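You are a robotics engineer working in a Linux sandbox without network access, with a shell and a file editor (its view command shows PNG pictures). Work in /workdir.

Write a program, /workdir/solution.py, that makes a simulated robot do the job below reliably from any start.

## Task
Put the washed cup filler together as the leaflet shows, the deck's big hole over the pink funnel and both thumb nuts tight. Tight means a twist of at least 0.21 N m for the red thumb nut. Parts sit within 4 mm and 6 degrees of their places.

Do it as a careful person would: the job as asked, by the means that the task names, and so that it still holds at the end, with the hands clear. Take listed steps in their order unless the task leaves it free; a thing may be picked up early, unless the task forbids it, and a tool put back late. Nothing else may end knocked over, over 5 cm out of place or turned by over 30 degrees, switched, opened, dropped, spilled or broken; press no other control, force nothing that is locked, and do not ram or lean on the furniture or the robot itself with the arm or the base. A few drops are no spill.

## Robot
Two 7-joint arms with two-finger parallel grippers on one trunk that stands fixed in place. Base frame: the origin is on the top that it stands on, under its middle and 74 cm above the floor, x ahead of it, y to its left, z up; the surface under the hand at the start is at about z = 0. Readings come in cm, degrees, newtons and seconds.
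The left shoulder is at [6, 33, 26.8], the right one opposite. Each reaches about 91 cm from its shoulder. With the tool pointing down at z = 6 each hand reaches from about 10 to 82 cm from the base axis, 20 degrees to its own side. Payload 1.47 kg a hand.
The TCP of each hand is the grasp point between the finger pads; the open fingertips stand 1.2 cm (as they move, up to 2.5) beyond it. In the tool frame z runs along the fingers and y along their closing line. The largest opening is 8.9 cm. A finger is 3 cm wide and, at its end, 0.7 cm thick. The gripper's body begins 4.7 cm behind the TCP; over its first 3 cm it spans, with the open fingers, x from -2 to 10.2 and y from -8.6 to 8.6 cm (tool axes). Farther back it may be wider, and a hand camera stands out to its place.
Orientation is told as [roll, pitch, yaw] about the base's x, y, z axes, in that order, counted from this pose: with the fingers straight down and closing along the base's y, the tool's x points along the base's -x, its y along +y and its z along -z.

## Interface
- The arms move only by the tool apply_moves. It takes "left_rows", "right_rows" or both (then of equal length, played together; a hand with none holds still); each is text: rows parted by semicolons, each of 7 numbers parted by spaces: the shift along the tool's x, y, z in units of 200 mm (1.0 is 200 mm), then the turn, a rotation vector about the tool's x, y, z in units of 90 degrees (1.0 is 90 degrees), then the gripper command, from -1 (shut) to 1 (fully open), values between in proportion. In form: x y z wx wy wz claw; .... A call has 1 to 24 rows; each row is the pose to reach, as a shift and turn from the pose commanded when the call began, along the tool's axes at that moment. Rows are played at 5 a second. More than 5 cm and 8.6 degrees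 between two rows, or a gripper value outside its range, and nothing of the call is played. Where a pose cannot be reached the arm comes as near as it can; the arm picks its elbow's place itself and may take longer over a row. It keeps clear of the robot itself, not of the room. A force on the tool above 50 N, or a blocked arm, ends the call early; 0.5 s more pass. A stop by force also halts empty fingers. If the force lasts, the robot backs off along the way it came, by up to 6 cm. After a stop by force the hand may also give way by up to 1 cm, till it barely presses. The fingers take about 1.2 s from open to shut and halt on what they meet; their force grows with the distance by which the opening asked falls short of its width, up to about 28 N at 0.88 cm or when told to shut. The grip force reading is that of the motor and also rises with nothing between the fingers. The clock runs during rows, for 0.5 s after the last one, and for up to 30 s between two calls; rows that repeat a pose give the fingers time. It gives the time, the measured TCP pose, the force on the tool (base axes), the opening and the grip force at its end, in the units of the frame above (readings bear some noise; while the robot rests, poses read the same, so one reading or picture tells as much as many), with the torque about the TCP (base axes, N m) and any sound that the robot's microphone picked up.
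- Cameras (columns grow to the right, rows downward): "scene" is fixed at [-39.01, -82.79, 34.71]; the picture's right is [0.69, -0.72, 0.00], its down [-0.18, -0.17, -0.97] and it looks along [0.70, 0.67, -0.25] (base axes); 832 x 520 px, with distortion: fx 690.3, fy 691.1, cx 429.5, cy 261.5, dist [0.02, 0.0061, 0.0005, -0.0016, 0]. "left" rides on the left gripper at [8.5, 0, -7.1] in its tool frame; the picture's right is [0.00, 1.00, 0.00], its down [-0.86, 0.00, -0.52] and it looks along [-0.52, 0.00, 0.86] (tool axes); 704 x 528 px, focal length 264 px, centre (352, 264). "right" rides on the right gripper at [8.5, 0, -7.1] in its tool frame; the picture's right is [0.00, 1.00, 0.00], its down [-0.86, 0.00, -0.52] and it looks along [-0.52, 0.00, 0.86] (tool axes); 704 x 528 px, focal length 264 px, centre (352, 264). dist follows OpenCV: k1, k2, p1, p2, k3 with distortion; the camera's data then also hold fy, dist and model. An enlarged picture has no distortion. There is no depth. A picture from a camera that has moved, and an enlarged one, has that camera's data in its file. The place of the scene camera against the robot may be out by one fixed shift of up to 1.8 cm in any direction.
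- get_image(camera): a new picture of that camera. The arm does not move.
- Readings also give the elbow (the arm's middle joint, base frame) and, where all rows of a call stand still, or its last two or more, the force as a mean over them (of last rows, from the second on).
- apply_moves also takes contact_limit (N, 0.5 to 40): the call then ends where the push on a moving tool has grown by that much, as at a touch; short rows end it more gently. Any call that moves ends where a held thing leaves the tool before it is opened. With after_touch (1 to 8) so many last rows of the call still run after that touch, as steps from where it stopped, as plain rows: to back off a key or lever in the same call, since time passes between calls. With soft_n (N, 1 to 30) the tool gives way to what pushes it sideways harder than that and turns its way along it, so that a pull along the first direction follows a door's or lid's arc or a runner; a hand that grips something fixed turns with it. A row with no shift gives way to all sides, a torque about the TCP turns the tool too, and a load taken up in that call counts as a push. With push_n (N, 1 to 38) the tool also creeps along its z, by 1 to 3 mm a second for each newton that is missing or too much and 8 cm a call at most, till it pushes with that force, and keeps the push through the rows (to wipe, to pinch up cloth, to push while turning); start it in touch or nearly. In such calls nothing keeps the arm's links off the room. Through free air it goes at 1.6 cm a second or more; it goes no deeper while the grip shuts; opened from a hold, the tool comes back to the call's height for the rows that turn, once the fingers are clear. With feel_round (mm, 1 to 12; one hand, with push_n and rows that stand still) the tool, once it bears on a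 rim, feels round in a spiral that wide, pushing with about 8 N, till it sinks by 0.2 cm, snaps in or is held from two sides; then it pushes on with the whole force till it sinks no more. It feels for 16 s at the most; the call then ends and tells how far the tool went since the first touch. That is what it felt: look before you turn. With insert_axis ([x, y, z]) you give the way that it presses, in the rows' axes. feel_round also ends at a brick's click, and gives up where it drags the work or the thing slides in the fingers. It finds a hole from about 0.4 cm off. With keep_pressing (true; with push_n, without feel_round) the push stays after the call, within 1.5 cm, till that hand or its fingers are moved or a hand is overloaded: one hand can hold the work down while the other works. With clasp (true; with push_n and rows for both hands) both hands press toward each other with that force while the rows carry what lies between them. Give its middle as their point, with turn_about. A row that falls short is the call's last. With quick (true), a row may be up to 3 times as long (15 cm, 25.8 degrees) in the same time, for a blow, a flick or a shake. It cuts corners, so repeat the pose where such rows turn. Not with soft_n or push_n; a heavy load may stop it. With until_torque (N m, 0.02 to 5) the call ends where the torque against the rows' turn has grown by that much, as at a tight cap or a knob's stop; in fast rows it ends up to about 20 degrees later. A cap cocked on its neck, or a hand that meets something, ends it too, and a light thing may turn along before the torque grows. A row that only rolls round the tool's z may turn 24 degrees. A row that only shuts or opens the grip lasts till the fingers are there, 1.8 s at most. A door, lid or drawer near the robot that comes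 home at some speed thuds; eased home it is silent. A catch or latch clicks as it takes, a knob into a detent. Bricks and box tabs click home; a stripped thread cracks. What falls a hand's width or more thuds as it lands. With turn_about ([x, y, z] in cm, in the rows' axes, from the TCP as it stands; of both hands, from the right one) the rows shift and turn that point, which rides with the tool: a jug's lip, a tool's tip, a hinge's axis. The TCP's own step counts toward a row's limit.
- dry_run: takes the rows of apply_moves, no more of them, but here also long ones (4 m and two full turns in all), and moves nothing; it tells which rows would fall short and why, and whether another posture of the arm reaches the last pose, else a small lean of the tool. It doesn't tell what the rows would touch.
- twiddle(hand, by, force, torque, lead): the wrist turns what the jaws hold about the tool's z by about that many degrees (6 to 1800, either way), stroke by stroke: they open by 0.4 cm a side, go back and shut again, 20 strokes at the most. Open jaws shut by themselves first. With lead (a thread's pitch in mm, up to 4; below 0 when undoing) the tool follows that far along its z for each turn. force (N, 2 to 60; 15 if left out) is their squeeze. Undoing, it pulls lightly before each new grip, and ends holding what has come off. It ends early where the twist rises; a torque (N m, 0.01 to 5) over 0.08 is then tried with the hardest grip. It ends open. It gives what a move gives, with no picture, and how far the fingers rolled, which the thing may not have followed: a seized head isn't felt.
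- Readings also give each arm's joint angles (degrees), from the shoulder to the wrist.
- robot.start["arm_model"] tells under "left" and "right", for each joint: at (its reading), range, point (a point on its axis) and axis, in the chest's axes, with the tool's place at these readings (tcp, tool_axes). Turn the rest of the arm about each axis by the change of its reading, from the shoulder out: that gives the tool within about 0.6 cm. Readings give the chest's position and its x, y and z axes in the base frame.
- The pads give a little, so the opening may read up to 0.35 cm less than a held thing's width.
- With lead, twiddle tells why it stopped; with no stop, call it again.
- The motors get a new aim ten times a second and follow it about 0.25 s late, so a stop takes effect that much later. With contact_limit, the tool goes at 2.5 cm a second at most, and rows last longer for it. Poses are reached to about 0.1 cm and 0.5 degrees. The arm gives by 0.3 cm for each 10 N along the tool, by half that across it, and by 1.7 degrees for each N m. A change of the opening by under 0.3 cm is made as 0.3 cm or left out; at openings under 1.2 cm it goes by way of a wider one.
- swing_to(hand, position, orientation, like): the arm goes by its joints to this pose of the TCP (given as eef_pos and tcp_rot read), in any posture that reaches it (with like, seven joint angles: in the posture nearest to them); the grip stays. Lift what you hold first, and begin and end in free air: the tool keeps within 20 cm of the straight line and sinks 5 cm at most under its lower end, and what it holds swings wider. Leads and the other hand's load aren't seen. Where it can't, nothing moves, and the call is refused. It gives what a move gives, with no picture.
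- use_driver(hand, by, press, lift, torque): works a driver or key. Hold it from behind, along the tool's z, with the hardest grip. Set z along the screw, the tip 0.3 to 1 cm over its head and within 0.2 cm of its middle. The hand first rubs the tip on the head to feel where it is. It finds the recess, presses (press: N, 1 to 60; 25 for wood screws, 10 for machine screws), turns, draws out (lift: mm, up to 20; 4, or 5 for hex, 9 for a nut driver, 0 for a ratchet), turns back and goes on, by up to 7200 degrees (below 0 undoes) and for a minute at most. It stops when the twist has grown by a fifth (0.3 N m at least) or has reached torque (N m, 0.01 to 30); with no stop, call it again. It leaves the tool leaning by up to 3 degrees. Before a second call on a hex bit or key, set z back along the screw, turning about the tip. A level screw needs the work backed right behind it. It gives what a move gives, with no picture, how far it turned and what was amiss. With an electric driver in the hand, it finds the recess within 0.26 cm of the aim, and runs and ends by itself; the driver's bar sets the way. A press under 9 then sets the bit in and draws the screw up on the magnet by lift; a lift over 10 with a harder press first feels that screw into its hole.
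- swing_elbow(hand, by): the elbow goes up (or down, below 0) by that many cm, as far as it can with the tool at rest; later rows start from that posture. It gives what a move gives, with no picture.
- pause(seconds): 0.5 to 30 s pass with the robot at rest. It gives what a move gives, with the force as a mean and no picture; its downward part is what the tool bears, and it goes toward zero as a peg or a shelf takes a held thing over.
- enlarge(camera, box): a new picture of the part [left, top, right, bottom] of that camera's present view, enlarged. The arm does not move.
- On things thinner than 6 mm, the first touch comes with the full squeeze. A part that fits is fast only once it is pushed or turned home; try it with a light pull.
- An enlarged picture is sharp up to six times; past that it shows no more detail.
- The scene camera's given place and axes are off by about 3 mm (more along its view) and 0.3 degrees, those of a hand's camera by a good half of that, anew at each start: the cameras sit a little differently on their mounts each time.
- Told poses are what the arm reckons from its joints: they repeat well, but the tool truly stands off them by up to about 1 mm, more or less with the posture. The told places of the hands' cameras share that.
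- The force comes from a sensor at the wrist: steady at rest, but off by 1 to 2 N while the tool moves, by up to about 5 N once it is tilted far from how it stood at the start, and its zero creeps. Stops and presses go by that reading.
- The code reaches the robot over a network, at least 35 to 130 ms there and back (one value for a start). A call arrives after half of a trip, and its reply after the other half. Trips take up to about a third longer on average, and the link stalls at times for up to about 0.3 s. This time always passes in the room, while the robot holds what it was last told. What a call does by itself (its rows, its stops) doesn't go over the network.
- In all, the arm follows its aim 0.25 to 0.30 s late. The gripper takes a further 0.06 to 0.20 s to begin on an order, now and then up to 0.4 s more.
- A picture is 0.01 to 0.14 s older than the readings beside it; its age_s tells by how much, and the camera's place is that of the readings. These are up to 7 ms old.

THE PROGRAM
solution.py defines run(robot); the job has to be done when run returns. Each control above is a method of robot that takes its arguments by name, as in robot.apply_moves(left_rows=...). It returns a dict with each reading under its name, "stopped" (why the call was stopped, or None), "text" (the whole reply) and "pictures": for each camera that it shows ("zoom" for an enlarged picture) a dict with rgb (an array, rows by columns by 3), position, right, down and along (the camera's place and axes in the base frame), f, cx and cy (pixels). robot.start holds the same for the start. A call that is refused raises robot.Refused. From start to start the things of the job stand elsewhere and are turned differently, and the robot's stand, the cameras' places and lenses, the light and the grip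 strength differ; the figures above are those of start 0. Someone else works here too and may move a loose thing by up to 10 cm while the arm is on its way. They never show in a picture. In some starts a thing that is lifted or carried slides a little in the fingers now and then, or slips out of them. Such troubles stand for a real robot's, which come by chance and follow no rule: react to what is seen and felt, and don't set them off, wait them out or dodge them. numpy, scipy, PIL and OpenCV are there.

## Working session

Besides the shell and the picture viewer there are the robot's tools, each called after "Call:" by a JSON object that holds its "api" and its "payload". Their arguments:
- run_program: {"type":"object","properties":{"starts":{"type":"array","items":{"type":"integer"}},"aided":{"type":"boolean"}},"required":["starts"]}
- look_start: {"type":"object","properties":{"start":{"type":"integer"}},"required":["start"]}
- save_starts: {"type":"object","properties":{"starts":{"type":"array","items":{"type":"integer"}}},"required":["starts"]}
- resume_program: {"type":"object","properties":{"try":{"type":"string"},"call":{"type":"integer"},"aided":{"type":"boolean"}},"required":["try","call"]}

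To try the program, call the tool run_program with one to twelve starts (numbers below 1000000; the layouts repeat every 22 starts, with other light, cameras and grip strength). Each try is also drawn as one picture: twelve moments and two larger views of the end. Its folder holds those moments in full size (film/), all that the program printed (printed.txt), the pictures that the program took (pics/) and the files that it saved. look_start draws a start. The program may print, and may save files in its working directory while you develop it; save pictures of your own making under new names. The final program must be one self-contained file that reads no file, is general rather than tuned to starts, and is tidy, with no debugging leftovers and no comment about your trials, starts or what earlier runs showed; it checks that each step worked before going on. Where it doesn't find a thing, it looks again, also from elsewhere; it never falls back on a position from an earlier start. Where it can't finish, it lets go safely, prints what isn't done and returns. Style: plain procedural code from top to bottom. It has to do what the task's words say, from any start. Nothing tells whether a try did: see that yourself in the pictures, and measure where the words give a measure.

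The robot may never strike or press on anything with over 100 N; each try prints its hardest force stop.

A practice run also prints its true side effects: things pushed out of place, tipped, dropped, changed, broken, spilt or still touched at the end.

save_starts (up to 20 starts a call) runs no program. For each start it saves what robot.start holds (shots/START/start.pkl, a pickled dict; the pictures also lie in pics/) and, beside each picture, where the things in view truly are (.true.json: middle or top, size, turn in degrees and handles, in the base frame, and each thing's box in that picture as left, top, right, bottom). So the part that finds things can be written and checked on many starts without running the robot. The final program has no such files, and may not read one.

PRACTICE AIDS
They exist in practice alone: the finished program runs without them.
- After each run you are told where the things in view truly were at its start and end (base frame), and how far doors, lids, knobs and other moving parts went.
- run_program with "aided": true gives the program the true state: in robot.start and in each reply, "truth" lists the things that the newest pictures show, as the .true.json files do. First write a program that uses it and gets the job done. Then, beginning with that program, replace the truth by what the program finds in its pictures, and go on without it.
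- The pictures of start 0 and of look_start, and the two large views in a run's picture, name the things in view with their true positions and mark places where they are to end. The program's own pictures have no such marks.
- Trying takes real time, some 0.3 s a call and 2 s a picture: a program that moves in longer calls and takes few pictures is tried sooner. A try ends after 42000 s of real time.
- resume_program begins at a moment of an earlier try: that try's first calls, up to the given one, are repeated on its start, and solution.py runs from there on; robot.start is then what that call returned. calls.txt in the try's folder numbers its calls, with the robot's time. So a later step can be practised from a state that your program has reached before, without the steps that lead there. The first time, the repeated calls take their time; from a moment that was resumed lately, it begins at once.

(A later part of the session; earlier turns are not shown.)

```bash
cd /workdir && cat src/35_search.py src/50_plan.py
```

```text
# ---------------------------------------------------------------- finding loose parts

COUNTS = {'frame': 1, 'cup wheel': 1, 'cover wheel': 1, 'deck': 1, 'funnel': 1, 'leg': 3, 'tube': 6, 'nut': 2,
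          'hopper': 1, 'bridge': 1}
PERIODS = {'frame': 360, 'deck': 360, 'cup wheel': 60, 'cover wheel': 60, 'bridge': 180}
RACK = 1.2
GOOD_FIT = 0.6
WORK_AREA = (0, -90, 72, 50)
TABLE_CELLS = np.mgrid[-10:90, -100:70, 0:1].transpose(1, 2, 3, 0)[:, :, 0].astype(float)
LOOKOUTS = [  # hand, distance from the shoulder, direction outward, winding of the wrist
    ('right', 40, 0, 170), ('left', 40, -25, 170), ('left', 28, -30, 45), ('right', 28, 0, 45),
    ('right', 36, 45, 120), ('right', 42, -35, 100), ('left', 36, 10, 120), ('left', 44, -50, 240)]


def skin(kind):
    """Points spread through the part's material."""
    points = np.random.default_rng(0).uniform(*BOUNDS[kind], (3000, 3))
    return points[inside(SHAPES[kind], points, 0.06)][:40]


SKINS = {kind: skin(kind) for kind in SHAPES}


def colour_share(view, kind, poses):
    return pixel_values(colour_mask(view, kind), project(view, placed_many(poses, SKINS[kind]))[0]).mean(1)


def rests(kind):
    """The ways in which the part may stand on the table, each with the turn after which it looks the same."""
    return [(shift(0, 0, RACK if kind == 'leg' else 0), PERIODS.get(kind, 0))]


def candidates(view, kind, area):
    """Poses within the area (x and y from, x and y to) at which the view may show such a part, likeliest first."""
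    step = np.clip(np.ptp(BOUNDS[kind][:, 0]) / 20, 0.3, 0.9)
    grid = np.mgrid[area[0]:area[2]:step, area[1]:area[3]:step, 0:1].reshape(3, -1).T
    grid = grid[in_sight(view, grid + [0, 0, 1])]
    found = []
    for rest, period in rests(kind):
        eye = np.array([0, 0.1, 60])
        edges = all_edges(SHAPES[kind], moved(inverse(rest), eye))
        edges = thinned(edges[~hidden(dict(kind=kind, pose=rest), moved(rest, edges[:, :3]), eye)], 90)
        turns = np.array([spin(0, 0, yaw) @ rest for yaw in np.arange(0, period or 1, 8 if period > 60 else 7.5)])
        poses = np.tile(rest, (len(grid), 1, 1))
        poses[:, :3, 3] += grid
        places = grid[colour_share(view, kind, poses) > (0.35 if period > 60 else 0.45)]
        if len(places):
            poses = np.tile(turns, (len(places), 1, 1))
            poses[:, :3, 3] += np.repeat(places, len(turns), 0)
            shares = colour_share(view, kind, poses)
            poses, shares = poses[shares > 0.45], shares[shares > 0.45]
            scores = nearness(view, edges, poses, step) * np.sqrt(shares)
            for _ in range(COUNTS[kind] + 3):
                if len(scores) and scores.max() > 0.27:
                    found.append((scores.max(), poses[scores.argmax()]))
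                    apart = np.linalg.norm(poses[:, :2, 3] - found[-1][1][:2, 3], axis=1) > BOUNDS[kind][1, 1] * 1.2
                    poses, scores = poses[apart], scores[apart]
    found = [(score, pose) for score, pose in found if in_sight(view, moved(pose, SKINS[kind])).mean() > 0.8]
    return sorted(found, key=lambda entry: -entry[0])


def other_parts(*these):
    return [part for part in state['parts'] if not any(part is this for this in these)]


def loose_parts(kind=None):
    return [part for part in state['parts'] if not part['seated'] and kind in (None, part['kind'])]


def forget(part):
    state['parts'], state['stale'] = other_parts(part), True


def refit(views, part, spread):
    """The part as the views show it near where it is thought to stand, and how well that fits."""
    turn = 8 if part['kind'] in PERIODS else 0
    motion, score = fit(views, [part], shift(*part['pose'][:3, 3]), [spread, spread, 0, 0, 0, turn], other_parts(part))
    return dict(part, pose=motion @ part['pose']), score


def overlap(a, b):
    middles = [moved(part['pose'], BOUNDS[part['kind']].mean(0)) for part in (a, b)]
    return math.dist(middles[0][:2], middles[1][:2]) < max(BOUNDS[part['kind']][1, 1] for part in (a, b))


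def missing(kind):
    return COUNTS[kind] - sum(part['kind'] == kind for part in state['parts'])


def search(hand, view, kinds, area):
    """Adds to the known parts those of these kinds that are missing and that the view shows within the area."""
    for kind in kinds:
        for likelihood, pose in candidates(view, kind, area) if missing(kind) else []:
            part = dict(kind=kind, pose=pose, seated=kind == 'frame')
            if missing(kind) and not any(overlap(part, known) for known in state['parts']):
                part, score = refit([look_at(hand, part)], part, 0.8)
                note('  ', kind, np.round(part['pose'][:2, 3], 1), 'likely %.2f fit %.2f' % (likelihood, score))  #D
                if score > GOOD_FIT and not any(overlap(part, known) for known in state['parts']):
                    state['parts'].append(part)


def note_bare_table(view):
    cells = TABLE_CELLS.reshape(-1, 3)
    bare = in_sight(view, cells) & pixel_values(colour_mask(view, 'table'), project(view, cells)[0])
    state['bare'] |= bare.reshape(state['bare'].shape)


def survey():
    """Looks over the table from one place after another until all parts are known."""
    for count, (hand, distance, direction, winding) in enumerate(LOOKOUTS):
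        if not any(map(missing, COUNTS)) and (count >= 2 or state['step']):
            break
        clear_way_for(hand)
        state['opening'][hand] = FULL_OPENING
        travel(hand, about_shoulder(hand, distance, SIDE[hand] * direction, 42, winding), 30)
        view = look(hand)
        note_bare_table(view)
        search(hand, view, COUNTS, WORK_AREA)
    for part in state['parts']:
        size = BOUNDS[part['kind']]
        middle = moved(part['pose'], size.mean(0))
        state['bare'] |= np.linalg.norm(TABLE_CELLS[..., :2] - middle[:2], axis=2) < size[1, 0] + 2 + size[1, 2] / 3
    state['stale'] = False


def the(kind):
    return next(part for part in state['parts'] if part['kind'] == kind)


def assembly():
    return [part for part in state['parts'] if part['seated']]


def calibrate(hand):
    """Finds how the hand's camera really sits, from views of the frame taken from several sides."""
    frame, views = the('frame'), []
    middle = frame['pose'] @ shift(2, 0, 29)
    for winding, aside in ((60, 11), (125, -11), (190, 0)):
        facing = about_shoulder(hand, *bearing(hand, middle)[:2], 29, winding)
        distance, direction, _ = bearing(hand, facing @ shift(6, SIDE[hand] * aside, 0))
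        travel(hand, about_shoulder(hand, np.clip(distance, 22, 60), direction, 29, winding))
        views.append(look_at(hand, frame, 1.0))
        if len(views) == 1:
            frame['pose'] = rough_fit(views, [frame], frame['pose'], [0.8, 0.8, 0, 0, 0, 2], other_parts(frame)) @ frame['pose']
    sights = [(view, seen_edges(view, frame, other_parts(frame))) for view in views]
    stiffness, unknown = 1 / np.square([0.3, 0.3, 0.3, 0.4, 0.4, 0.4, 2, 2, 1e-4, 1e-4, 1e-4, 4]), np.zeros(12)
    for reach in np.repeat((0.7, 0.45, 0.3, 0.15, 0.08), 3):
        error, pose = twisted(np.eye(4), unknown[:6])[0], frame['pose'] @ twisted(np.eye(4), unknown[6:])[0]
        normal, right = np.diag(stiffness), stiffness * unknown
        for view, edges in sights:
            view['camera'] = view['told'] @ error
            points, normals, distances, weights = misses(view, edges, pose, reach)
            lever = np.hstack([-leverage(view['camera'], points, normals), leverage(pose, points, normals)])
            normal, right = normal + lever.T @ (lever * weights[:, None]), right + lever.T @ (weights * distances)
        unknown = unknown - np.linalg.solve(normal, right)
    score = min(edge_planes(view, edges, pose, 0.06)[0].mean() for view, edges in sights if len(edges))
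    note('calibrated', hand, np.round(unknown[:6], 2), np.round(pose[:2, 3], 2), round(yaw_of(pose), 2), 'score %.2f' % score)  #D
    show(views, [dict(frame, pose=pose)], other_parts(frame), score)  #D
    state['camera error'][hand] = error
    motion = pose @ inverse(frame['pose'])
    for part in assembly():
        part['pose'] = motion @ part['pose']
    state['calibrated'][hand] = True


# ---------------------------------------------------------------- choosing how to hold a part

GRIPS = {  # width, opening on the way there, height of the fingertips on the part, distance from its axis
    'funnel': (5.3, 7.2, 3.5, 0), 'leg': (1.8, 3.4, 9.2, 0), 'deck': (1.94, 4.0, 0.85, 0),
    'cup wheel': (3.0, 4.8, 1.02, 0), 'tube': (4.2, 5.8, 1.2, 0), 'cover wheel': (2.8, 4.6, 1.02, 0),
    'bridge': (5.6, 7.2, 0.2, 0), 'nut': (2.8, 4.4, 0.25, 0), 'hopper': (0.75, 2.4, 8.45, 4.93)}
LOOSENING = 0.75
LET_GO_HEIGHTS = {'tube': 0.65, 'nut': 0.55}
YAWS = np.arange(0, 360, 10)
LEANS = (0, -10, 10, -18, 18, -26, 26)


def outline(kind):
    points = np.vstack([all_edges(SHAPES[kind], eye)[:, :3] for eye in ([99, 0, 0], [0, 99, 0])])
    return points[np.unique(np.rint(points / 0.7), axis=0, return_index=True)[1]]


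OUTLINES = {kind: outline(kind) for kind in SHAPES}


def grasp_pose(kind, yaw, lean):
    """The tool's pose in the part's frame."""
    width, _, height, outward = GRIPS[kind]
    pads = standing(0, 0, height + 0.5 + 1.4 * abs(math.sin(math.radians(lean))), yaw) @ shift(0, outward, 0)
    return pads @ spin(0, lean, 0) @ DOWN @ shift(0, 0, 0.5 - fingertip(width))


def obstacle_points(part):
    """Points on all other parts and on the robot's own feet."""
    points = [moved(thing['pose'], OUTLINES[thing['kind']]) for thing in other_parts(part)]
    for x, y in state['shoulder'].values():
        points += [circle(x, y, z, radius, 1.5)[:, :3] for z, radius in ((1.5, 7), (6, 6), (11, 6), (16, 6), (21, 8))]
    return np.vstack(points + [circle(0, 0, z, 7.5, 1.5)[:, :3] for z in (3, 7, 10.5)])


def pose_cost(hand, pose, width, obstacles):
    """How awkward it is to bring the gripper, at that opening, down to the pose."""
    distance, _, winding = bearing(hand, pose)
    leaning_in = -np.dot(pose[:2, 2], pose[:2, 3] - state['shoulder'][hand]) / distance
    reach = distance + 24 * leaning_in
    if not (35 < winding < 325 and 17 < reach < 71):
        return np.inf
    boxes = gripper_boxes(width)
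    local = moved(inverse(pose), obstacles)
    local = local[(abs(local[:, :2]) < 14).all(1) & (local[:, 2] < 7)][:, None]
    outside = np.maximum(0, np.maximum(boxes[:, 0] * [1, 1, 0] - [0, 0, 30] - local, local - boxes[:, 1]))
    corners = moved(pose, np.vstack([boxes[4:, 1], boxes[4:, 1] * [1, -1, 1]]))
    clearance = min(np.linalg.norm(outside, axis=2).min(initial=9), corners[:, 2].min() - 1)
    cells = np.clip(np.rint(corners[:, :2] - TABLE_CELLS[0, 0, :2]).astype(int), 0, np.array(state['bare'].shape) - 1)
    unknown = ~state['bare'][tuple(cells.T)] & (corners[:, 2] < 20)
    from_other_arm = bearing(other_hand(hand), pose)[0]
    return (30 * (clearance < 0.05) + 4 * max(0, 1.5 - clearance) ** 2 + 0.3 * max(0, 3.5 - clearance)
            + 0.3 * unknown.sum() + (max(0, abs(winding - 180) - 100) / 30) ** 2 + (max(0, reach - 52) / 10) ** 2
            + (max(0, 23 - reach) / 3) ** 2 + (max(0, 22 - from_other_arm) / 5) ** 2)


def height_of(part):
    return np.ptp(moved(part['pose'], OUTLINES[part['kind']])[:, 2])


def carrying_height(grasp):
    return SAFE_HEIGHT + grasp[2, 3]


def grasp_costs(part, seat, hand, lean):
    """The cost of each way to move the part: by the hand's yaw on it, and by the hand's yaw on the seat."""
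    kind = part['kind']
    width, opening, _, _ = GRIPS[kind]
    obstacles = obstacle_points(part)
    grasps = [grasp_pose(kind, yaw, lean) for yaw in YAWS]
    starts = [part['pose'] @ grasp for grasp in grasps]
    ends = [raised(seat, LET_GO_HEIGHTS.get(kind, 0.2) - 0.2) @ grasp for grasp in grasps]
    taking = np.array([pose_cost(hand, pose, opening, obstacles) for pose in starts])[:, None]
    putting = np.array([pose_cost(hand, pose, width + LOOSENING, obstacles) for pose in ends])
    first, last = (np.array([bearing(hand, pose)[2] for pose in poses]) for poses in (starts, ends))
    winding = abs(first[:, None] - present_winding(hand)) + 2 * abs(last - first[:, None])
    costs = taking + putting + winding / 400 + abs(lean) / 10 + 0.5 * state['parked'][hand]
    costs[(YAWS - YAWS[:, None]) % PERIODS.get(kind, 10) != 0] = np.inf
    if kind == 'bridge':
        costs[YAWS % 180 != 0] = np.inf
    return costs


def choose_grasp(part, seat, leans):
    """The handiest hand and grasp that reach, and the turn of the part on its seat that goes with them."""
    holds = [(hand, lean) for hand in HANDS for lean in leans]
    costs = np.array([grasp_costs(part, seat, *hold) for hold in holds])
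    for _ in range(40):
        if costs.min() > 30:
            break
        hold, first, last = np.unravel_index(costs.argmin(), costs.shape)
        hand, lean = holds[hold]
        grasp, turn = grasp_pose(part['kind'], YAWS[first], lean), spin(0, 0, YAWS[last] - YAWS[first])
        clear_way_for(hand)
        taking = [(part['pose'] @ grasp, TRAVEL_HEIGHT), (raised(part['pose'] @ grasp, height_of(part) + 1.5), 0)]
        if in_reach(hand, taking + [(seat @ turn @ grasp, carrying_height(grasp) + 1.5)]):
            note('grasp', hand, 'cost %.1f' % costs.min(), 'lean', lean, 'pick', np.round(bearing(hand, part['pose'] @ grasp)), 'put', np.round(bearing(hand, seat @ turn @ grasp)), 'yaw', YAWS[last], 'j3', reading(hand, 'joint angles')[2])  #D
            return hand, grasp, turn
        if in_reach(hand, taking):
            costs[hold][:, abs(wrapped(YAWS - YAWS[last])) < 25] = np.inf
        else:
            costs[hold][abs(wrapped(YAWS - YAWS[first])) < 25] = np.inf
        costs[[other != hand for other, _ in holds]] += 0.3
    raise Trouble('no way was found to take the %s to its place' % part['kind'])
```

```bash
cd /workdir && cat src/60_job.py tmp/dev.py build.sh resume.sh sub.py tmp/sum.sh
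```

```text
# ---------------------------------------------------------------- taking a part and putting it in its place

STEPS = [  # the part, the part that its place is measured from, its place there, and the height at which it engages
    ('funnel', 'frame', standing(*RING, 7.0), 2.4),
    *[('leg', 'frame', standing(*pin, 1.0), 1.8) for pin in PINS],
    ('deck', 'frame', standing(0, 0, 12.45), 7.25),
    ('cup wheel', 'frame', standing(0, 0, 13.05), 6.65),
    *[('tube', 'cup wheel', standing(*cup, 0.05), 0.75) for cup in CUPS],
    ('cover wheel', 'cup wheel', standing(0, 0, 2.2), 4.45),
    ('bridge', 'frame', standing(5.2, 0, 17.5), 2.2),
    *[('nut', 'frame', standing(*rod, 18.5), 1.2) for rod in RODS],
    ('hopper', 'frame', standing(5.2, 0, 16.3), 2.2)]
TURNING = ('cup wheel', 'tube', 'cover wheel')
NUT_TORQUE = 0.3


def recheck_near(hand, spot):
    """Looks whether the loose parts near the spot are still where they were seen. Returns whether they are."""
    view, unchanged = look(hand), True
    for part in loose_parts():
        points, eye = moved(part['pose'], SKINS[part['kind']]), view['camera'][:3, 3]
        covered = np.any([hidden(thing, points, eye) for thing in other_parts(part)], 0)
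        if math.dist(part['pose'][:2, 3], spot) < 25 and in_sight(view, points).all() and covered.mean() < 0.3:
            found, score = refit([view], part, 0.8)
            if score < GOOD_FIT + 0.1:
                found, score = refit([look_at(hand, part)], part, 0.8)
                note('   recheck', part['kind'], np.round(part['pose'][:2, 3], 1), 'fit %.2f' % score)  #D
            if score > GOOD_FIT:
                part['pose'] = found['pose']
            else:
                forget(part)
                x, y = part['pose'][:2, 3]
                search(hand, view, [part['kind']], (x - 15, y - 15, x + 15, y + 15))
                unchanged = False
    return unchanged


def holding(hand, kind):
    return state['opening'][hand] == 0 and abs(reading(hand, 'grip_width') - GRIPS[kind][0]) < 0.5


def take(part, hand, grasp):
    kind = part['kind']
    opening = state['opening'][hand] = GRIPS[kind][1]
    travel(hand, above(hand, part['pose'] @ grasp, TRAVEL_HEIGHT))
    if not recheck_near(hand, part['pose'][:2, 3]):
        raise Trouble('something near the %s has been moved' % kind)
    hover = BOUNDS[kind][1, 2] - GRIPS[kind][2] + 2.0
    move(hand, raised(part['pose'] @ grasp, hover))
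    found, score = refit([look_at(hand, part, 1.0)], part, 1.0)
    note('   before grasp', np.round(found['pose'][:3, 3], 2), 'moved', np.round(gap(found['pose'], part['pose']), 2), 'fit %.2f' % score)  #D
    if score < GOOD_FIT:
        raise Trouble('the %s is no longer where it was seen' % kind)
    part['pose'] = found['pose']
    goal = part['pose'] @ grasp
    move(hand, raised(goal, hover - 1.0), 1.0)
    if feel(hand, goal, 0.5) or not reckon(hand):
        raise Trouble('the hand touched something on its way to the %s' % kind)
    set_opening(hand, 0)
    note('   width', reading(hand, 'grip_width'), reading(hand, 'grip_force'), reading(hand, 'force'))  #D
    if not holding(hand, kind):
        set_opening(hand, opening)
        raise Trouble('the fingers missed the %s' % kind)
    state['load'] = dict(hand=hand, part=part, held=inverse(grasp), home=part['pose'])
    if 1: pose_in_hand(look_at(hand, part)); state['load']['held'] = inverse(grasp)  #D
    follow(hand, line(goal, raised(goal, 2.4), 0.6) + line(raised(goal, 2.4), raised(goal, height_of(part) + 1.5), 2.5))


def held_part():
    """The part in the fingers, with its pose brought up to date."""
    load = state['load']
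    load['part']['pose'] = tool_pose(load['hand']) @ load['held']
    return load['part']


def pose_in_hand(view):
    """Measures how the part lies in the fingers."""
    part = held_part()
    pads = view['tool'] @ shift(0, 0, fingertip(view['width']) - 0.7)
    turn = 6 if part['kind'] in PERIODS else 1
    motion, score = fit([view], [part], pads, [0.6, 0.15, 0.6, 1, 6, turn], other_parts(part))
    if score < GOOD_FIT + 0.1:
        wider, wider_score = fit([view], [part], pads, [1.2, 0.2, 1.5, 2, 20, 2 * turn], other_parts(part))
        if wider_score > score:
            motion, score = wider, wider_score
    d = inverse(pads) @ motion @ pads; note('   in hand', np.round(d[:3, 3], 2), np.round(rotation_vector(d), 1), 'fit %.2f' % score, reading(state['load']['hand'], 'grip_width'))  #D
    if score < GOOD_FIT - 0.1:
        raise Trouble('the %s is not in the fingers as it was taken' % part['kind'])
    part['pose'] = motion @ part['pose']
    state['load']['held'] = inverse(view['tool']) @ part['pose']


def locate_assembly(hand):
    """Measures anew where the frame stands and how far the wheels on it are turned."""
    frame, spread, best = the('frame'), 0.6, 0
    view = look_at(hand, frame, 1.0)
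    for turning in (True, False):
        group = [part for part in assembly() if (part['kind'] in TURNING) == turning]
        if group:
            turn = 4 if turning else 2
            motion, score = fit([view], group, frame['pose'], [spread, spread, 0, 0, 0, turn], other_parts(*group))
            note('   assembly', turning, np.round((motion @ frame['pose'])[:2, 3], 2), round(yaw_of(motion @ group[0]['pose']), 2), 'fit %.2f' % score)  #D
            if score > GOOD_FIT - 0.1:
                slide = shift(*(motion @ frame['pose'] - frame['pose'])[:3, 3])
                for part in assembly():
                    part['pose'] = (motion if (part['kind'] in TURNING) == turning else slide) @ part['pose']
                spread, best = 0.01, max(best, score)
    if not best:
        raise Trouble('the frame is not where it was seen')


def carry_over(seat):
    """Carries the part to where both it and the assembly can be seen, and measures the two."""
    hand, held = state['load']['hand'], state['load']['held']
    height = carrying_height(inverse(held))
    over = above(hand, seat @ inverse(held), height)
    if BOUNDS[held_part()['kind']][1, 1] > 5:
        sides = [over @ shift(0, side, 0) for side in (-17, 17)]
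        sides.sort(key=lambda pose: abs(bearing(hand, pose)[0] - 40) + 100 * (abs(bearing(hand, pose)[2] - 180) > 150))
        over = next((pose for pose in sides if in_reach(hand, [(pose, height), (over, height)])), over)
    travel(hand, over, height)
    pose_in_hand(look_at(hand, held_part()))
    locate_assembly(hand)


def press_home(hand, goal):
    """Lowers the tool to the goal, giving way to pushes from the side. Returns how far above the goal it ends."""
    at_rest = np.array(reading(hand, 'force'))
    for _ in range(10):
        start, before = state['aim'][hand], tool_pose(hand)[2, 3]
        give = 0.02 * np.clip(reading(hand, 'force') - at_rest, -6, 6)
        goal, start = (shift(*give[:2], 0) @ pose for pose in (goal, start))
        stopped = play(hand, [start] + line(start, raised(goal, -0.2), 0.25), contact_limit=6)
        left = tool_pose(hand)[2, 3] - goal[2, 3]
        if not stopped or left < 0.2 or before - tool_pose(hand)[2, 3] < 0.05 and np.hypot(*give[:2]) < 0.025:
            break
    note('   pressed, left %.2f' % left, reading(hand, 'force'), reading(hand, 'wrist_torque'))  #D
    return left


def put(base, place, entry):
    """Puts the held part in its place on the base."""
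    hand, part = state['load']['hand'], state['load']['part']
    kind = part['kind']
    wide = BOUNDS[kind][1, 1] > 5
    carry_over(base['pose'] @ place)
    seat = base['pose'] @ place
    travel(hand, raised(seat, SAFE_HEIGHT - seat[2, 3]) @ inverse(state['load']['held']), SAFE_HEIGHT)
    for aside in ((0, 0, 0), (0, 0, 0), (0.12, 0, 2), (-0.12, 0, -2), (0, 0.12, 0), (0, -0.12, 0)):
        seat = base['pose'] @ place
        move(hand, raised(seat, entry + 1.0) @ inverse(state['load']['held']), 2)
        view = look_at(hand, held_part(), 0.8 if wide else 2.0)
        pose_in_hand(view)
        if not wide:
            motion, score = fine_fit([view], assembly(), seat, [0.1, 0.1, 0, 0, 0, 0], [part], (0.2, 0.12, 0.08))
            note('   local', np.round(motion[:3, 3], 2), 'fit %.2f' % score)  #D
            show([view], displaced(motion, assembly()), [part], score)  #D
            seat = motion @ seat
        goal = seat @ standing(*aside[:2], 0, aside[2]) @ inverse(state['load']['held'])
        move(hand, raised(goal, entry + 0.6), 0.5)
        left = press_home(hand, raised(goal, LET_GO_HEIGHTS.get(kind, 0)))
        if not holding(hand, kind):
            raise Trouble('the %s slipped out of the fingers' % kind)
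        if left < 0.3:
            return
        move(hand, raised(state['aim'][hand], entry + 0.8 - left), 1)
    raise Trouble('the %s does not go into its place' % kind)


def tighten(hand):
    """Screws the held nut down."""
    for _ in range(6):
        reply = command('twiddle', hand=hand, by=1800, force=15, torque=NUT_TORQUE, lead=1.0)
        note('   twiddle', reply['stopped'], reply['fingers rolled'], reply['strokes'], reading(hand, 'eef_pos'), reading(hand, 'tcp_rot'), reading(hand, 'grip_width'), reply['text'][-330:].replace('\n', ' | '))  #D
        state['aim'][hand], state['opening'][hand] = tool_pose(hand), reading(hand, 'grip_width')
        if reply['stopped']:
            return 'rose to the torque' in reply['stopped']
    return False


def let_go(hand, kind):
    set_opening(hand, max(state['opening'][hand], GRIPS[kind][0] + LOOSENING))
    state['load'] = None
    start = state['aim'][hand]
    follow(hand, line(start, raised(start, 3), 1) + line(raised(start, 3), above(hand, raised(start, 6), TRAVEL_HEIGHT)))


def check_seated(hand, part, seat):
    """Looks whether the part that has been let go sits in its place."""
    part['pose'] = seat
    turn = 5 if part['kind'] in PERIODS else 0
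    motion, score = fit([look_at(hand, part)], [part], seat, [0.15, 0.15, 0.7, 2, 2, turn], other_parts(part))
    distance, angle = gap(motion @ seat, seat)
    d = inverse(seat) @ motion @ seat; note('   check', np.round(d[:3, 3], 2), np.round(rotation_vector(d), 1), 'fit %.2f' % score)  #D
    if score < GOOD_FIT or distance > 0.38 or angle > 4.5:
        part['pose'] = motion @ seat
        raise Trouble('the %s does not sit in its place' % part['kind'])


def do_step(number):
    kind, base_kind, place, entry = STEPS[number]
    note('==', number, kind, 'time', round(state['readings']['time']), 'calls', state['calls']); keep_state(number)  #D
    if state['stale'] or not loose_parts(kind) or missing('frame'):
        survey()
    if not loose_parts(kind) or missing('frame'):
        raise Trouble('the %s was not found' % ('frame' if missing('frame') else kind))
    base = the(base_kind)
    part = max(loose_parts(kind), key=lambda part: min(bearing(hand, part['pose'])[0] for hand in HANDS))
    hand, grasp, turn = choose_grasp(part, base['pose'] @ place, [0] if kind == 'nut' else LEANS)
    if not state['calibrated'][hand]:
        calibrate(hand)
        raise_elbow(hand)
    take(part, hand, grasp)
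    put(base, place @ turn, entry)
    tight = kind != 'nut' or tighten(hand)
    let_go(hand, kind)
    check_seated(hand, part, base['pose'] @ place @ turn)
    if not tight:
        raise Trouble('the nut did not come tight')
    part['seated'] = True


def recover():
    """Frees the hands and brings them up."""
    load, state['load'] = state['load'], None
    if load:
        hand, part = load['hand'], load['part']
        if holding(hand, part['kind']):
            goal = load['home'] @ inverse(load['held'])
            travel(hand, raised(goal, 3.5), carrying_height(inverse(load['held'])))
            feel(hand, goal, 0.3)
            let_go(hand, part['kind'])
            part['pose'] = load['home']
        else:
            forget(part)
            if 1: command('pause', seconds=1); show([look(hand)], [part], [], 0)  #D
    for hand in HANDS:
        if not state['parked'][hand]:
            move(hand, above(hand, state['aim'][hand], TRAVEL_HEIGHT), 2)


def begin(robot):
    start = robot.start
    state.update(robot=robot, readings=start, parts=[], load=None, stale=True, step=0)
    state['bare'] = np.zeros(TABLE_CELLS.shape[:2], bool)
    for name in ('aim', 'opening', 'shoulder', 'mount', 'f', 'camera error', 'calibrated', 'parked'):
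        state[name] = {}
    if resumed(robot): return  #D
    state['calls'] = 0  #D
    for hand in HANDS:
        state['aim'][hand] = tool_pose(hand)
        state['opening'][hand] = FULL_OPENING
        state['shoulder'][hand] = np.array(start['arm_model'][hand]['point'][0][:2])
        state['mount'][hand] = inverse(tool_pose(hand)) @ camera_pose(start['pictures'][hand])
        state['f'][hand] = start['pictures'][hand]['f']
        state['camera error'][hand] = np.eye(4)
        state['calibrated'][hand] = state['parked'][hand] = False


def run(robot):
    begin(robot)
    failures = 0
    while state['step'] < len(STEPS):
        try:
            if failures:
                recover()
            do_step(state['step'])
            state['step'], failures = state['step'] + 1, 0
        except Trouble as trouble:
            note('TROUBLE', trouble)  #D
            failures += 1
            if failures > 3:
                print('Not done:', trouble)
                break
    for hand in HANDS:
        park(hand)


# ---- development only
import time as _time, pickle as _pickle, base64 as _b64
RESUME = None
_log = open('log.txt', 'w')
_shown = [0]
def note(*words):
    print(*words, file=_log, flush=True)
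def show(views, parts, others, score, prior=None):
    for view in views:
        if view['f'] < 300 and score > 0.7: continue
        im = np.ascontiguousarray(view['rgb'][..., ::-1])
        if len(parts) == 1 and prior:
            with open('v%03d.pkl' % _shown[0], 'wb') as f:
                _pickle.dump(dict(jpg=cv2.imencode('.jpg', im, [1, 93])[1], kind=parts[0]['kind'], pose=parts[0]['pose'], prior=prior[0]['pose'], others=others,
                                  **{k: view[k] for k in ('f', 'centre', 'width', 'told', 'camera', 'tool')}), f)
        e = group_edges(view, parts, others)
        if len(e) > 10:
            ok = edge_planes(view, e, np.eye(4), 0.06)[0]
            for u, k in zip(project(view, e[:, :3])[0] - .5, ok):
                cv2.circle(im, (int(u[0] * 8), int(u[1] * 8)), 8, (0, 255, 255) if k else (255, 0, 255), -1, cv2.LINE_AA, 3)
        cv2.putText(im, '%d %s %.2f' % (_shown[0], parts[0]['kind'], score), (5, 20), 0, .7, (255, 255, 0), 2)
        cv2.imwrite('v%03d.jpg' % _shown[0], im, [1, 80])
        _log.write('[v%d]' % _shown[0]); _shown[0] += 1
def keep_state(number):
    with open('state%d.pkl' % state['calls'], 'wb') as f:
        _pickle.dump({k: ({a: b for a, b in v.items() if a != 'pictures'} if k == 'readings' else v) for k, v in state.items() if k != 'robot'}, f)
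def resumed(robot):
    if RESUME:
        state.update(_pickle.loads(_b64.b64decode(RESUME)))
    return bool(RESUME)
np.set_printoptions(suppress=True, linewidth=200)
#!/bin/sh
# dev build: ./build.sh ; final: ./build.sh final
cd /workdir
if [ "$1" = final ]; then cat src/*.py | grep -v '#D$' > solution.py; else cat src/*.py tmp/dev.py > solution.py; [ -n "$1" ] && echo "$1" >> solution.py; fi
python3 -m py_compile solution.py && wc -l solution.py
#!/bin/sh
# ./resume.sh runs/NNN_startS CALL
cd /workdir; ./build.sh; echo "RESUME = '$(base64 -w0 $1/state$2.pkl)'" >> solution.py
def sub(f,a,b):
    f='/workdir/src/'+f if '/' not in f else f
    s=open(f).read(); assert s.count(a)==1,(f,a,s.count(a)); open(f,'w').write(s.replace(a,b))
#!/bin/sh
# troubles of a run, with the lines before them
for d in /workdir/runs/$1_start*; do echo "#### $d"; grep -v "likely\|dry run:" $d/log.txt | grep -B${2:-3} "TROUBLE" | cut -c1-${3:-200}; done
```

```bash
cd /workdir && ls runs | tail -12 && ls runs/017_start0 | grep -v "^v[0-9]" | head -40 && cat runs/017_start0/calls.txt | head -20 && cat runs/017_start0/log.txt | cut -c1-170 | head -90
```

```text
014_start10
015_start0
016_start0
016_start3
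016_start4
016_start6
017_start0
017_start1
017_start2
017_start6
017_start7
017_start8
calls.txt
film
film.png
log.txt
pics
printed.txt
solution.py
state0.pkl
state119.pkl
state144.pkl
state168.pkl
state192.pkl
state216.pkl
state239.pkl
state261.pkl
state283.pkl
state304.pkl
state325.pkl
state351.pkl
state373.pkl
state399.pkl
state424.pkl
state61.pkl
state83.pkl
1 4.5 s apply_moves
2 6.0 s swing_elbow
3 6.9 s swing_elbow
4 12.4 s apply_moves
5 12.5 s enlarge
6 13.9 s enlarge
7 14.6 s enlarge
8 15.0 s enlarge
9 17.2 s enlarge
10 18.4 s enlarge
11 18.9 s enlarge
12 19.2 s enlarge
13 19.5 s enlarge
14 19.8 s enlarge
15 20.5 s enlarge
16 20.8 s enlarge
17 21.1 s enlarge
18 21.4 s enlarge
19 21.7 s enlarge
20 22.1 s enlarge
== 0 funnel time 0 calls 0
[v0]   frame [ 28.3 -13.1] likely 0.64 fit 0.85
[v1]   cup wheel [43.5  8.8] likely 0.75 fit 0.84
[v2]   cover wheel [ 41.4 -32.7] likely 0.67 fit 0.94
[v3]   deck [24.9  8.3] likely 0.71 fit 0.93
[v4]   leg [ 25.6 -75.4] likely 0.32 fit 0.31
[v5]   leg [  0.7 -89.7] likely 0.31 fit 0.38
[v6]   leg [  0.5 -90. ] likely 0.31 fit 0.34
[v7]   leg [ 26.1 -85. ] likely 0.30 fit 0.19
[v8]   leg [ 16.3 -72. ] likely 0.29 fit 0.48
[v9]   tube [ 20.6 -41.8] likely 0.65 fit 0.95
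[v10]   tube [ 25.  -27.5] likely 0.64 fit 0.97
[v11]   tube [ 28.2 -41.8] likely 0.63 fit 0.95
[v12]   tube [ 17.8 -32. ] likely 0.62 fit 0.93
[v13]   tube [ 13.4 -24.8] likely 0.60 fit 0.95
[v14]   tube [ 26.1 -35.4] likely 0.57 fit 0.96
[v15]   nut [38.8 21.4] likely 0.54 fit 0.86
[v16]   hopper [ 44.5 -49.7] likely 0.71 fit 0.90
[v17]   bridge [ 24.6 -51.3] likely 0.66 fit 0.91
[v18]   funnel [48.9 26. ] likely 0.73 fit 0.97
[v19]   leg [22.1 24.6] likely 0.54 fit 0.73
[v20]   leg [26.3 23.2] likely 0.51 fit 0.97
[v21]   leg [17.8 25.9] likely 0.47 fit 0.93
[v22]   nut [36.3 28.2] likely 0.77 fit 0.92
grasp left cost 1.6 lean -10 pick [ 44. -10. 110.] put [ 49. -70. 110.] yaw 40 j3 29.6
calibrated left [ 0.06 -0.05  0.01  0.17 -0.16  0.22] [ 27.78 -13.03] 0.04 score 0.80
[v23][v24][v25][v26]   before grasp [49.08 25.85  0.  ] moved [0.04 0.  ] fit 0.95
   width 5.31 27.5 [-0.2, 0.2, 0.3]
[v27]   in hand [-0.   -0.    0.03] [ 0.1 -0.1 -0. ] fit 0.88 5.31
[v28]   in hand [-0.02 -0.02  0.04] [ 0.1  0.  -0. ] fit 0.89 5.25
[v29]   assembly False [ 27.76 -13.02] 0.03 fit 0.82
[v30]   in hand [0.   0.01 0.03] [-0.1  0.1  0. ] fit 0.87 5.25
   local [ 0.   -0.01 -0.  ] fit 0.86
[v31]   pressed, left 0.02 [-0.5, 0.9, 3.8] [0.04, 0.03, -0.01]
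[v32]   check [ 0.06 -0.    0.02] [0.2 0.  0. ] fit 0.97
== 1 leg time 79 calls 61
grasp left cost 3.9 lean 0 pick [ 23. -26. 186.] put [ 54. -59.  89.] yaw 30 j3 40.4
[v33]   before grasp [26.5  23.21  1.2 ] moved [0.03 0.  ] fit 0.96
   width 1.79 28.0 [0.2, 0.0, 0.3]
[v34]   in hand [-0.12  0.01  0.17] [-0.1  0.9  0. ] fit 0.91 1.79
[v35]   in hand [-0.15  0.    0.36] [ 0.   1.4 -0. ] fit 0.93 1.76
[v36]   assembly False [ 27.76 -13.07] 0.18 fit 0.92
[v37]   in hand [0.04 0.03 0.05] [-0.1 -0.1 -0. ] fit 0.92 1.76
   local [-0.02  0.    0.  ] fit 0.92
[v38]   pressed, left -0.11 [0.2, 0.7, 1.7] [0.0, 0.02, -0.01]
[v39]   check [-0.03  0.04 -0.02] [ 0.1 -0.  -0. ] fit 0.98
== 2 leg time 111 calls 83
   dry run: [[18.0, -28.0, 188.0], [18.0, -28.0, 188.0], [45.0, -65.0, 305.0]] 13 left hand would fall short: row 11, 12, 13 (row 11: the arm would meet the robot's body;
   reckon 0.26 0.42
grasp right cost 3.8 lean 0 pick [ 60.  74. 264.] put [ 31.  54. 153.] yaw 260 j3 -0.6
calibrated right [ 0.03  0.28  0.05 -0.11 -0.13  0.03] [ 27.84 -13.03] -0.12 score 0.83
[v40][v41][v42][v43]   before grasp [22.3  24.51  1.2 ] moved [0.07 0.  ] fit 0.93
   width 1.79 27.3 [-0.2, 0.3, 0.1]
[v44]   in hand [-0.26  0.06  0.15] [ 0.8  1.  -0.1] fit 0.91 1.79
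[v45]   in hand [-0.05  0.05  0.1 ] [ 0.5  0.2 -0. ] fit 0.89 1.76
[v46]   assembly False [ 27.82 -13.07] -0.13 fit 0.65
[v47]   in hand [-0.33  0.    0.28] [-0.4  1.3  0. ] fit 0.86 1.76
   local [-0.08 -0.05 -0.  ] fit 0.64
[v48]   pressed, left -0.22 [0.6, 0.0, 0.0] [-0.04, -0.12, -0.01]
[v49]   check [-0.07  0.04 -0.11] [0.  0.1 0. ] fit 0.98
== 3 leg time 166 calls 119
   dry run: [[14.0, -31.0, 181.0], [14.0, -31.0, 181.0], [55.0, -70.0, 180.0]] 12 left hand would fall short: row 11 (row 11: the arm is stretched; short by 1.1 cm and 1.
grasp left cost 5.8 lean -10 pick [ 14. -31. 181.] put [ 55. -70. 180.] yaw 110 j3 -4.4
[v50]   before grasp [18.14 25.83  1.2 ] moved [0.04 0.  ] fit 0.95
   width 1.76 27.5 [-0.3, 0.1, 0.2]
[v51]   in hand [-0.18  0.01  0.19] [ 0.4  0.8 -0.1] fit 0.94 1.76
   reckon 0.24 0.34
[v52]   in hand [-0.25 -0.01  0.18] [ 0.4  0.8 -0.1] fit 0.94 1.76
[v53]   assembly False [ 27.77 -13.04] 0.04 fit 0.70
[v54]   in hand [-0.07 -0.    0.03] [-0.2  0.3  0. ] fit 0.93 1.76
   local [-0.01 -0.02  0.  ] fit 0.61
[v55]   pressed, left -0.12 [-0.4, 0.7, 1.7] [-0.02, -0.01, -0.02]
[v56]   check [-0.02  0.05 -0.06] [-0.1 -0.1  0. ] fit 0.99
== 4 deck time 201 calls 144
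grasp left cost 3.1 lean 0 pick [ 31. -53. 213.] put [ 51. -65. 185.] yaw 120 j3 146.7
[v57]   before grasp [24.32  8.47  0.  ] moved [0.03 0.13] fit 0.94
   width 1.92 27.8 [-0.1, 0.6, 0.4]
[v58]   in hand [0.   0.02 0.01] [-0.  -0.1 -0.1] fit 0.93 1.92
[v59]   in hand [ 0.03 -0.    0.02] [-0.1 -0.1 -0. ] fit 0.93 1.92
[v60]   assembly False [ 27.81 -13.06] 0.1 fit 0.79
[v61]   in hand [-0.02  0.01  0.01] [-0.1  0.  -0. ] fit 0.91 1.92
   stopped: stopped in row 10 (left hand): the force on the tool changed by as much as was asked; the commanded  [0.1, 0.7, -2.8] [27.83, -13.07, 15.87]
   pressed, left 0.10 [0.1, 0.7, -2.8] [-0.14, 0.06, -0.02]
[v62]   check [ 0.01 -0.03  0.09] [-0.  -0.  -0.3] fit 0.87
== 5 cup wheel time 234 calls 168
grasp left cost 2.2 lean 0 pick [ 45. -33. 185.] put [ 51. -65. 205.] yaw 140 j3 127.6
[v63]   before grasp [42.97  8.95  0.  ] moved [0.02 0.02] fit 0.92
   width 2.96 28.4 [-0.2, 0.6, 0.4]
[v64]   in hand [ 0.03  0.01 -0.04] [-0.2 -0.  -0.2] fit 0.93 2.96
[v65]   in hand [ 0.03  0.03 -0.04] [-0.1 -0.1 -0.3] fit 0.91 2.96
```

View /workdir/runs/017_start0/film.png

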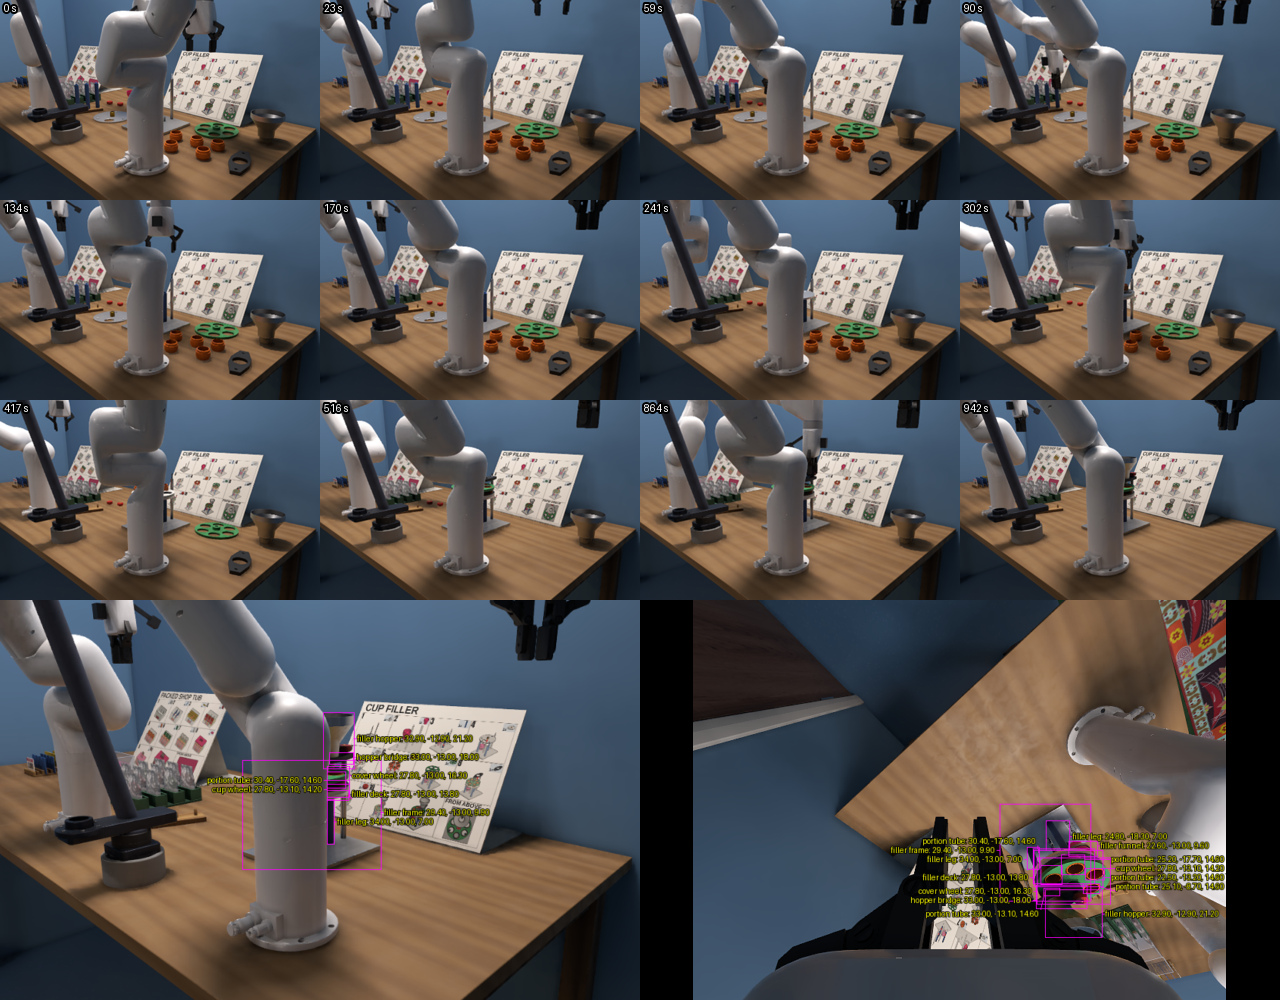

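```bash
cd /workdir && grep -v likely runs/017_start2/log.txt | tail -42 | cut -c1-330; echo; cat tmp/slides.py; python3 tmp/slides.py 017
```

```text
[v107]   assembly True [ 27.86 -13.23] 0.32 fit 0.87
[v108]   assembly False [ 27.84 -13.22] 0.95 fit 0.61
[v109]   in hand [-0.03  0.04  0.02] [-0.1 -0.2 -0. ] fit 0.96 4.29
   local [ 0.01 -0.02  0.  ] fit 0.69
[v110]   pressed, left -0.21 [-0.2, -0.1, 0.0] [0.01, -0.02, -0.01]
[v111]   check [0.07 0.01 0.02] [-0.2  0.  -0. ] fit 0.99
== 10 tube time 406 calls 337
grasp right cost 3.8 lean -10 pick [ 16. -35. 185.] put [ 25.  39. 119.] yaw 280 j3 12.7
[v112]   before grasp [ 18.69 -41.74  -0.  ] moved [0.09 0.  ] fit 0.96
   width 4.29 27.1 [-0.4, 0.5, 0.0]
[v113]   in hand [-0.01  0.01  0.02] [ 0.1  0.1 -0. ] fit 0.96 4.29
[v114]   in hand [-0.03  0.02 -0.01] [-0.  0.  0.] fit 0.93 4.29
[v115]   assembly True [ 27.9  -13.27] 0.7 fit 0.85
[v116]   assembly False [ 27.89 -13.25] 0.99 fit 0.54
[v117]   in hand [-0.02  0.01  0.01] [0.  0.1 0. ] fit 0.93 4.29
   local [-0.03 -0.01 -0.  ] fit 0.71
[v118]   pressed, left -0.16 [-0.3, 0.3, -0.1] [-0.04, -0.05, 0.02]
[v119]   check [ 0.05 -0.01  0.06] [ 0.1  0.1 -0. ] fit 0.99
== 11 tube time 436 calls 358
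grasp right cost 12.5 lean -18 pick [ 12.  40. 220.] put [ 30.  32. 191.] yaw 200 j3 -3.8
[v120]   before grasp [ 14.63 -25.38  -0.  ] moved [0.04 0.  ] fit 0.96
   reckon 0.79 0.16
   reckon 3.38 0.16
TROUBLE the hand touched something on its way to the tube
== 11 tube time 447 calls 366
grasp right cost 12.0 lean -18 pick [ 12.  40. 220.] put [ 30.  32. 191.] yaw 200 j3 4.4
[v121]   before grasp [ 14.66 -25.35  -0.  ] moved [0.06 0.  ] fit 0.97
   reckon 0.89 0.16
   reckon 3.5 0.16
TROUBLE the hand touched something on its way to the tube
== 11 tube time 458 calls 376
grasp right cost 12.1 lean -18 pick [ 12.  40. 220.] put [ 30.  32. 191.] yaw 200 j3 5.4
[v122]   before grasp [ 14.61 -25.4   -0.  ] moved [0.12 0.  ] fit 0.97
   reckon 0.94 0.38
   reckon 3.49 0.34
TROUBLE the hand touched something on its way to the tube
== 11 tube time 468 calls 386
grasp right cost 12.0 lean -18 pick [ 12.  40. 220.] put [ 30.  32. 191.] yaw 200 j3 4.6
[v123]   before grasp [ 14.63 -25.36  -0.  ] moved [0.03 0.  ] fit 0.96
   reckon 0.92 0.19
   reckon 3.62 0.19
TROUBLE the hand touched something on its way to the tube

import re,sys,glob,numpy as np
np.set_printoptions(precision=2,suppress=True,linewidth=200)
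num=r'\[([-\d. e]+)\]'
from collections import defaultdict
first=defaultdict(list); chk=defaultdict(list); loc=defaultdict(list)
for d in sorted(glob.glob(f'/workdir/runs/{sys.argv[1]}_start*')):
    seq=[];kind=None
    for l in open(d+'/log.txt'):
        m=re.search(r'== (\d+) (.*) time',l)
        if m: kind=m.group(2); seq=[]; step=m.group(1)
        m=re.search(r'in hand '+num+' '+num+r' fit ([\d.]+)',l)
        if m:
            v=np.array((m.group(1)+' '+m.group(2)).split(),float); seq.append(v)
            if len(seq)==1: first[kind].append(np.r_[v,float(m.group(3))])
            dv=v-seq[0] if len(seq)==2 else v*(len(seq)>2)
            if abs(dv[:3]).max()>0.14 or abs(dv[3:]).max()>1.8: print(d[-10:],step,kind,len(seq),dv,m.group(3))
        m=re.search(r'check '+num+' '+num+r' fit ([\d.]+)',l)
        if m: chk[kind].append(np.array((m.group(1)+' '+m.group(2)+' '+m.group(3)).split(),float))
for name,D in(('first',first),('check',chk)):
    for k,v in D.items(): v=np.array(v); print(name,k,len(v),'mean',v.mean(0),'maxabs',abs(v[:,:6]).max(0),'minfit',v[:,6].min())
017_start0 1 leg 2 [-0.03 -0.01  0.19  0.1   0.5  -0.  ] 0.93
017_start0 2 leg 2 [ 0.21 -0.01 -0.05 -0.3  -0.8   0.1 ] 0.89
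017_start0 2 leg 3 [-0.33  0.    0.28 -0.4   1.3   0.  ] 0.86
017_start1 2 leg 2 [-0.17 -0.02  0.13  0.2   0.5   0.  ] 0.95
017_start1 3 leg 2 [-0.24  0.    0.19  0.3   0.8  -0.1 ] 0.91
017_start1 12 cover wheel 4 [ 0.06  0.02 -0.02  0.1  -2.3  -0.1 ] 0.91
017_start6 2 leg 3 [-0.26 -0.03  0.2  -0.    0.5   0.  ] 0.91
017_start7 2 leg 3 [-0.22  0.04  0.15 -0.    0.2   1.  ] 0.89
017_start8 2 leg 2 [-0.15 -0.01  0.1   0.1   0.2  -0.1 ] 0.95
first funnel 6 mean [ 0.02 -0.01 -0.01  0.05 -0.1   0.05  0.89] maxabs [0.08 0.04 0.04 0.1  0.2  0.3 ] minfit 0.88
first leg 18 mean [-0.18  0.01  0.13  0.03  0.82 -0.01  0.94] maxabs [0.38 0.06 0.22 0.8  1.8  0.1 ] minfit 0.91
first deck 5 mean [ 0.   -0.01 -0.05  0.1  -0.02 -0.2   0.93] maxabs [0.06 0.04 0.11 0.2  0.2  0.4 ] minfit 0.92
first cup wheel 5 mean [ 0.01 -0.   -0.03 -0.04  0.08 -0.02  0.94] maxabs [0.04 0.04 0.07 0.2  0.2  0.3 ] minfit 0.92
first tube 29 mean [-0.01  0.03  0.02  0.03  0.12  0.01  0.96] maxabs [0.09 0.09 0.1  0.3  0.5  0.9 ] minfit 0.9
first cover wheel 4 mean [ 0.    0.04  0.    0.    0.1  -0.12  0.92] maxabs [0.04 0.09 0.02 0.1  0.2  0.3 ] minfit 0.91
first bridge 4 mean [-0.01  0.04 -0.03 -0.05  0.15  0.15  0.89] maxabs [0.1  0.08 0.07 0.2  0.4  0.2 ] minfit 0.86
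first nut 9 mean [ 0.11  0.02 -0.11 -0.01  1.22  0.    0.95] maxabs [0.2  0.1  0.19 0.2  1.5  0.  ] minfit 0.93
first hopper 3 mean [ 0.01  0.06 -0.03  0.1   0.    0.    0.87] maxabs [0.03 0.08 0.05 0.2  0.2  0.  ] minfit 0.86
check funnel 6 mean [ 0.04  0.01  0.03  0.12 -0.08  0.    0.97] maxabs [0.09 0.07 0.09 0.2  0.2  0.  ] minfit 0.96
check leg 17 mean [-0.01  0.01 -0.09  0.   -0.03  0.    0.97] maxabs [0.11 0.09 0.17 0.7  0.6  0.  ] minfit 0.89
check deck 5 mean [-0.    0.01  0.1  -0.06 -0.02  0.    0.89] maxabs [0.02 0.05 0.12 0.1  0.1  0.4 ] minfit 0.87
check cup wheel 5 mean [ 0.02 -0.02  0.11 -0.08 -0.06  0.06  0.91] maxabs [0.05 0.1  0.13 0.1  0.1  0.3 ] minfit 0.88
check tube 29 mean [ 0.01 -0.    0.04  0.03  0.1   0.    0.98] maxabs [0.1  0.1  0.09 2.1  2.   0.  ] minfit 0.9
check cover wheel 4 mean [ 0.1   0.04  0.07  0.   -0.07  0.08  0.92] maxabs [0.18 0.14 0.08 0.2  0.3  0.4 ] minfit 0.91
check bridge 4 mean [ 0.04 -0.01  0.04 -0.02 -0.08 -0.03  0.92] maxabs [0.16 0.03 0.05 0.3  0.4  0.2 ] minfit 0.89
check nut 8 mean [ 0.1   0.04  0.18 -0.31 -0.61  0.    0.93] maxabs [0.35 0.24 0.26 1.7  1.1  0.  ] minfit 0.91
check hopper 3 mean [ 0.03 -0.02  0.07 -0.1   0.    0.    0.89] maxabs [0.06 0.05 0.08 0.2  0.   0.  ] minfit 0.89
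```

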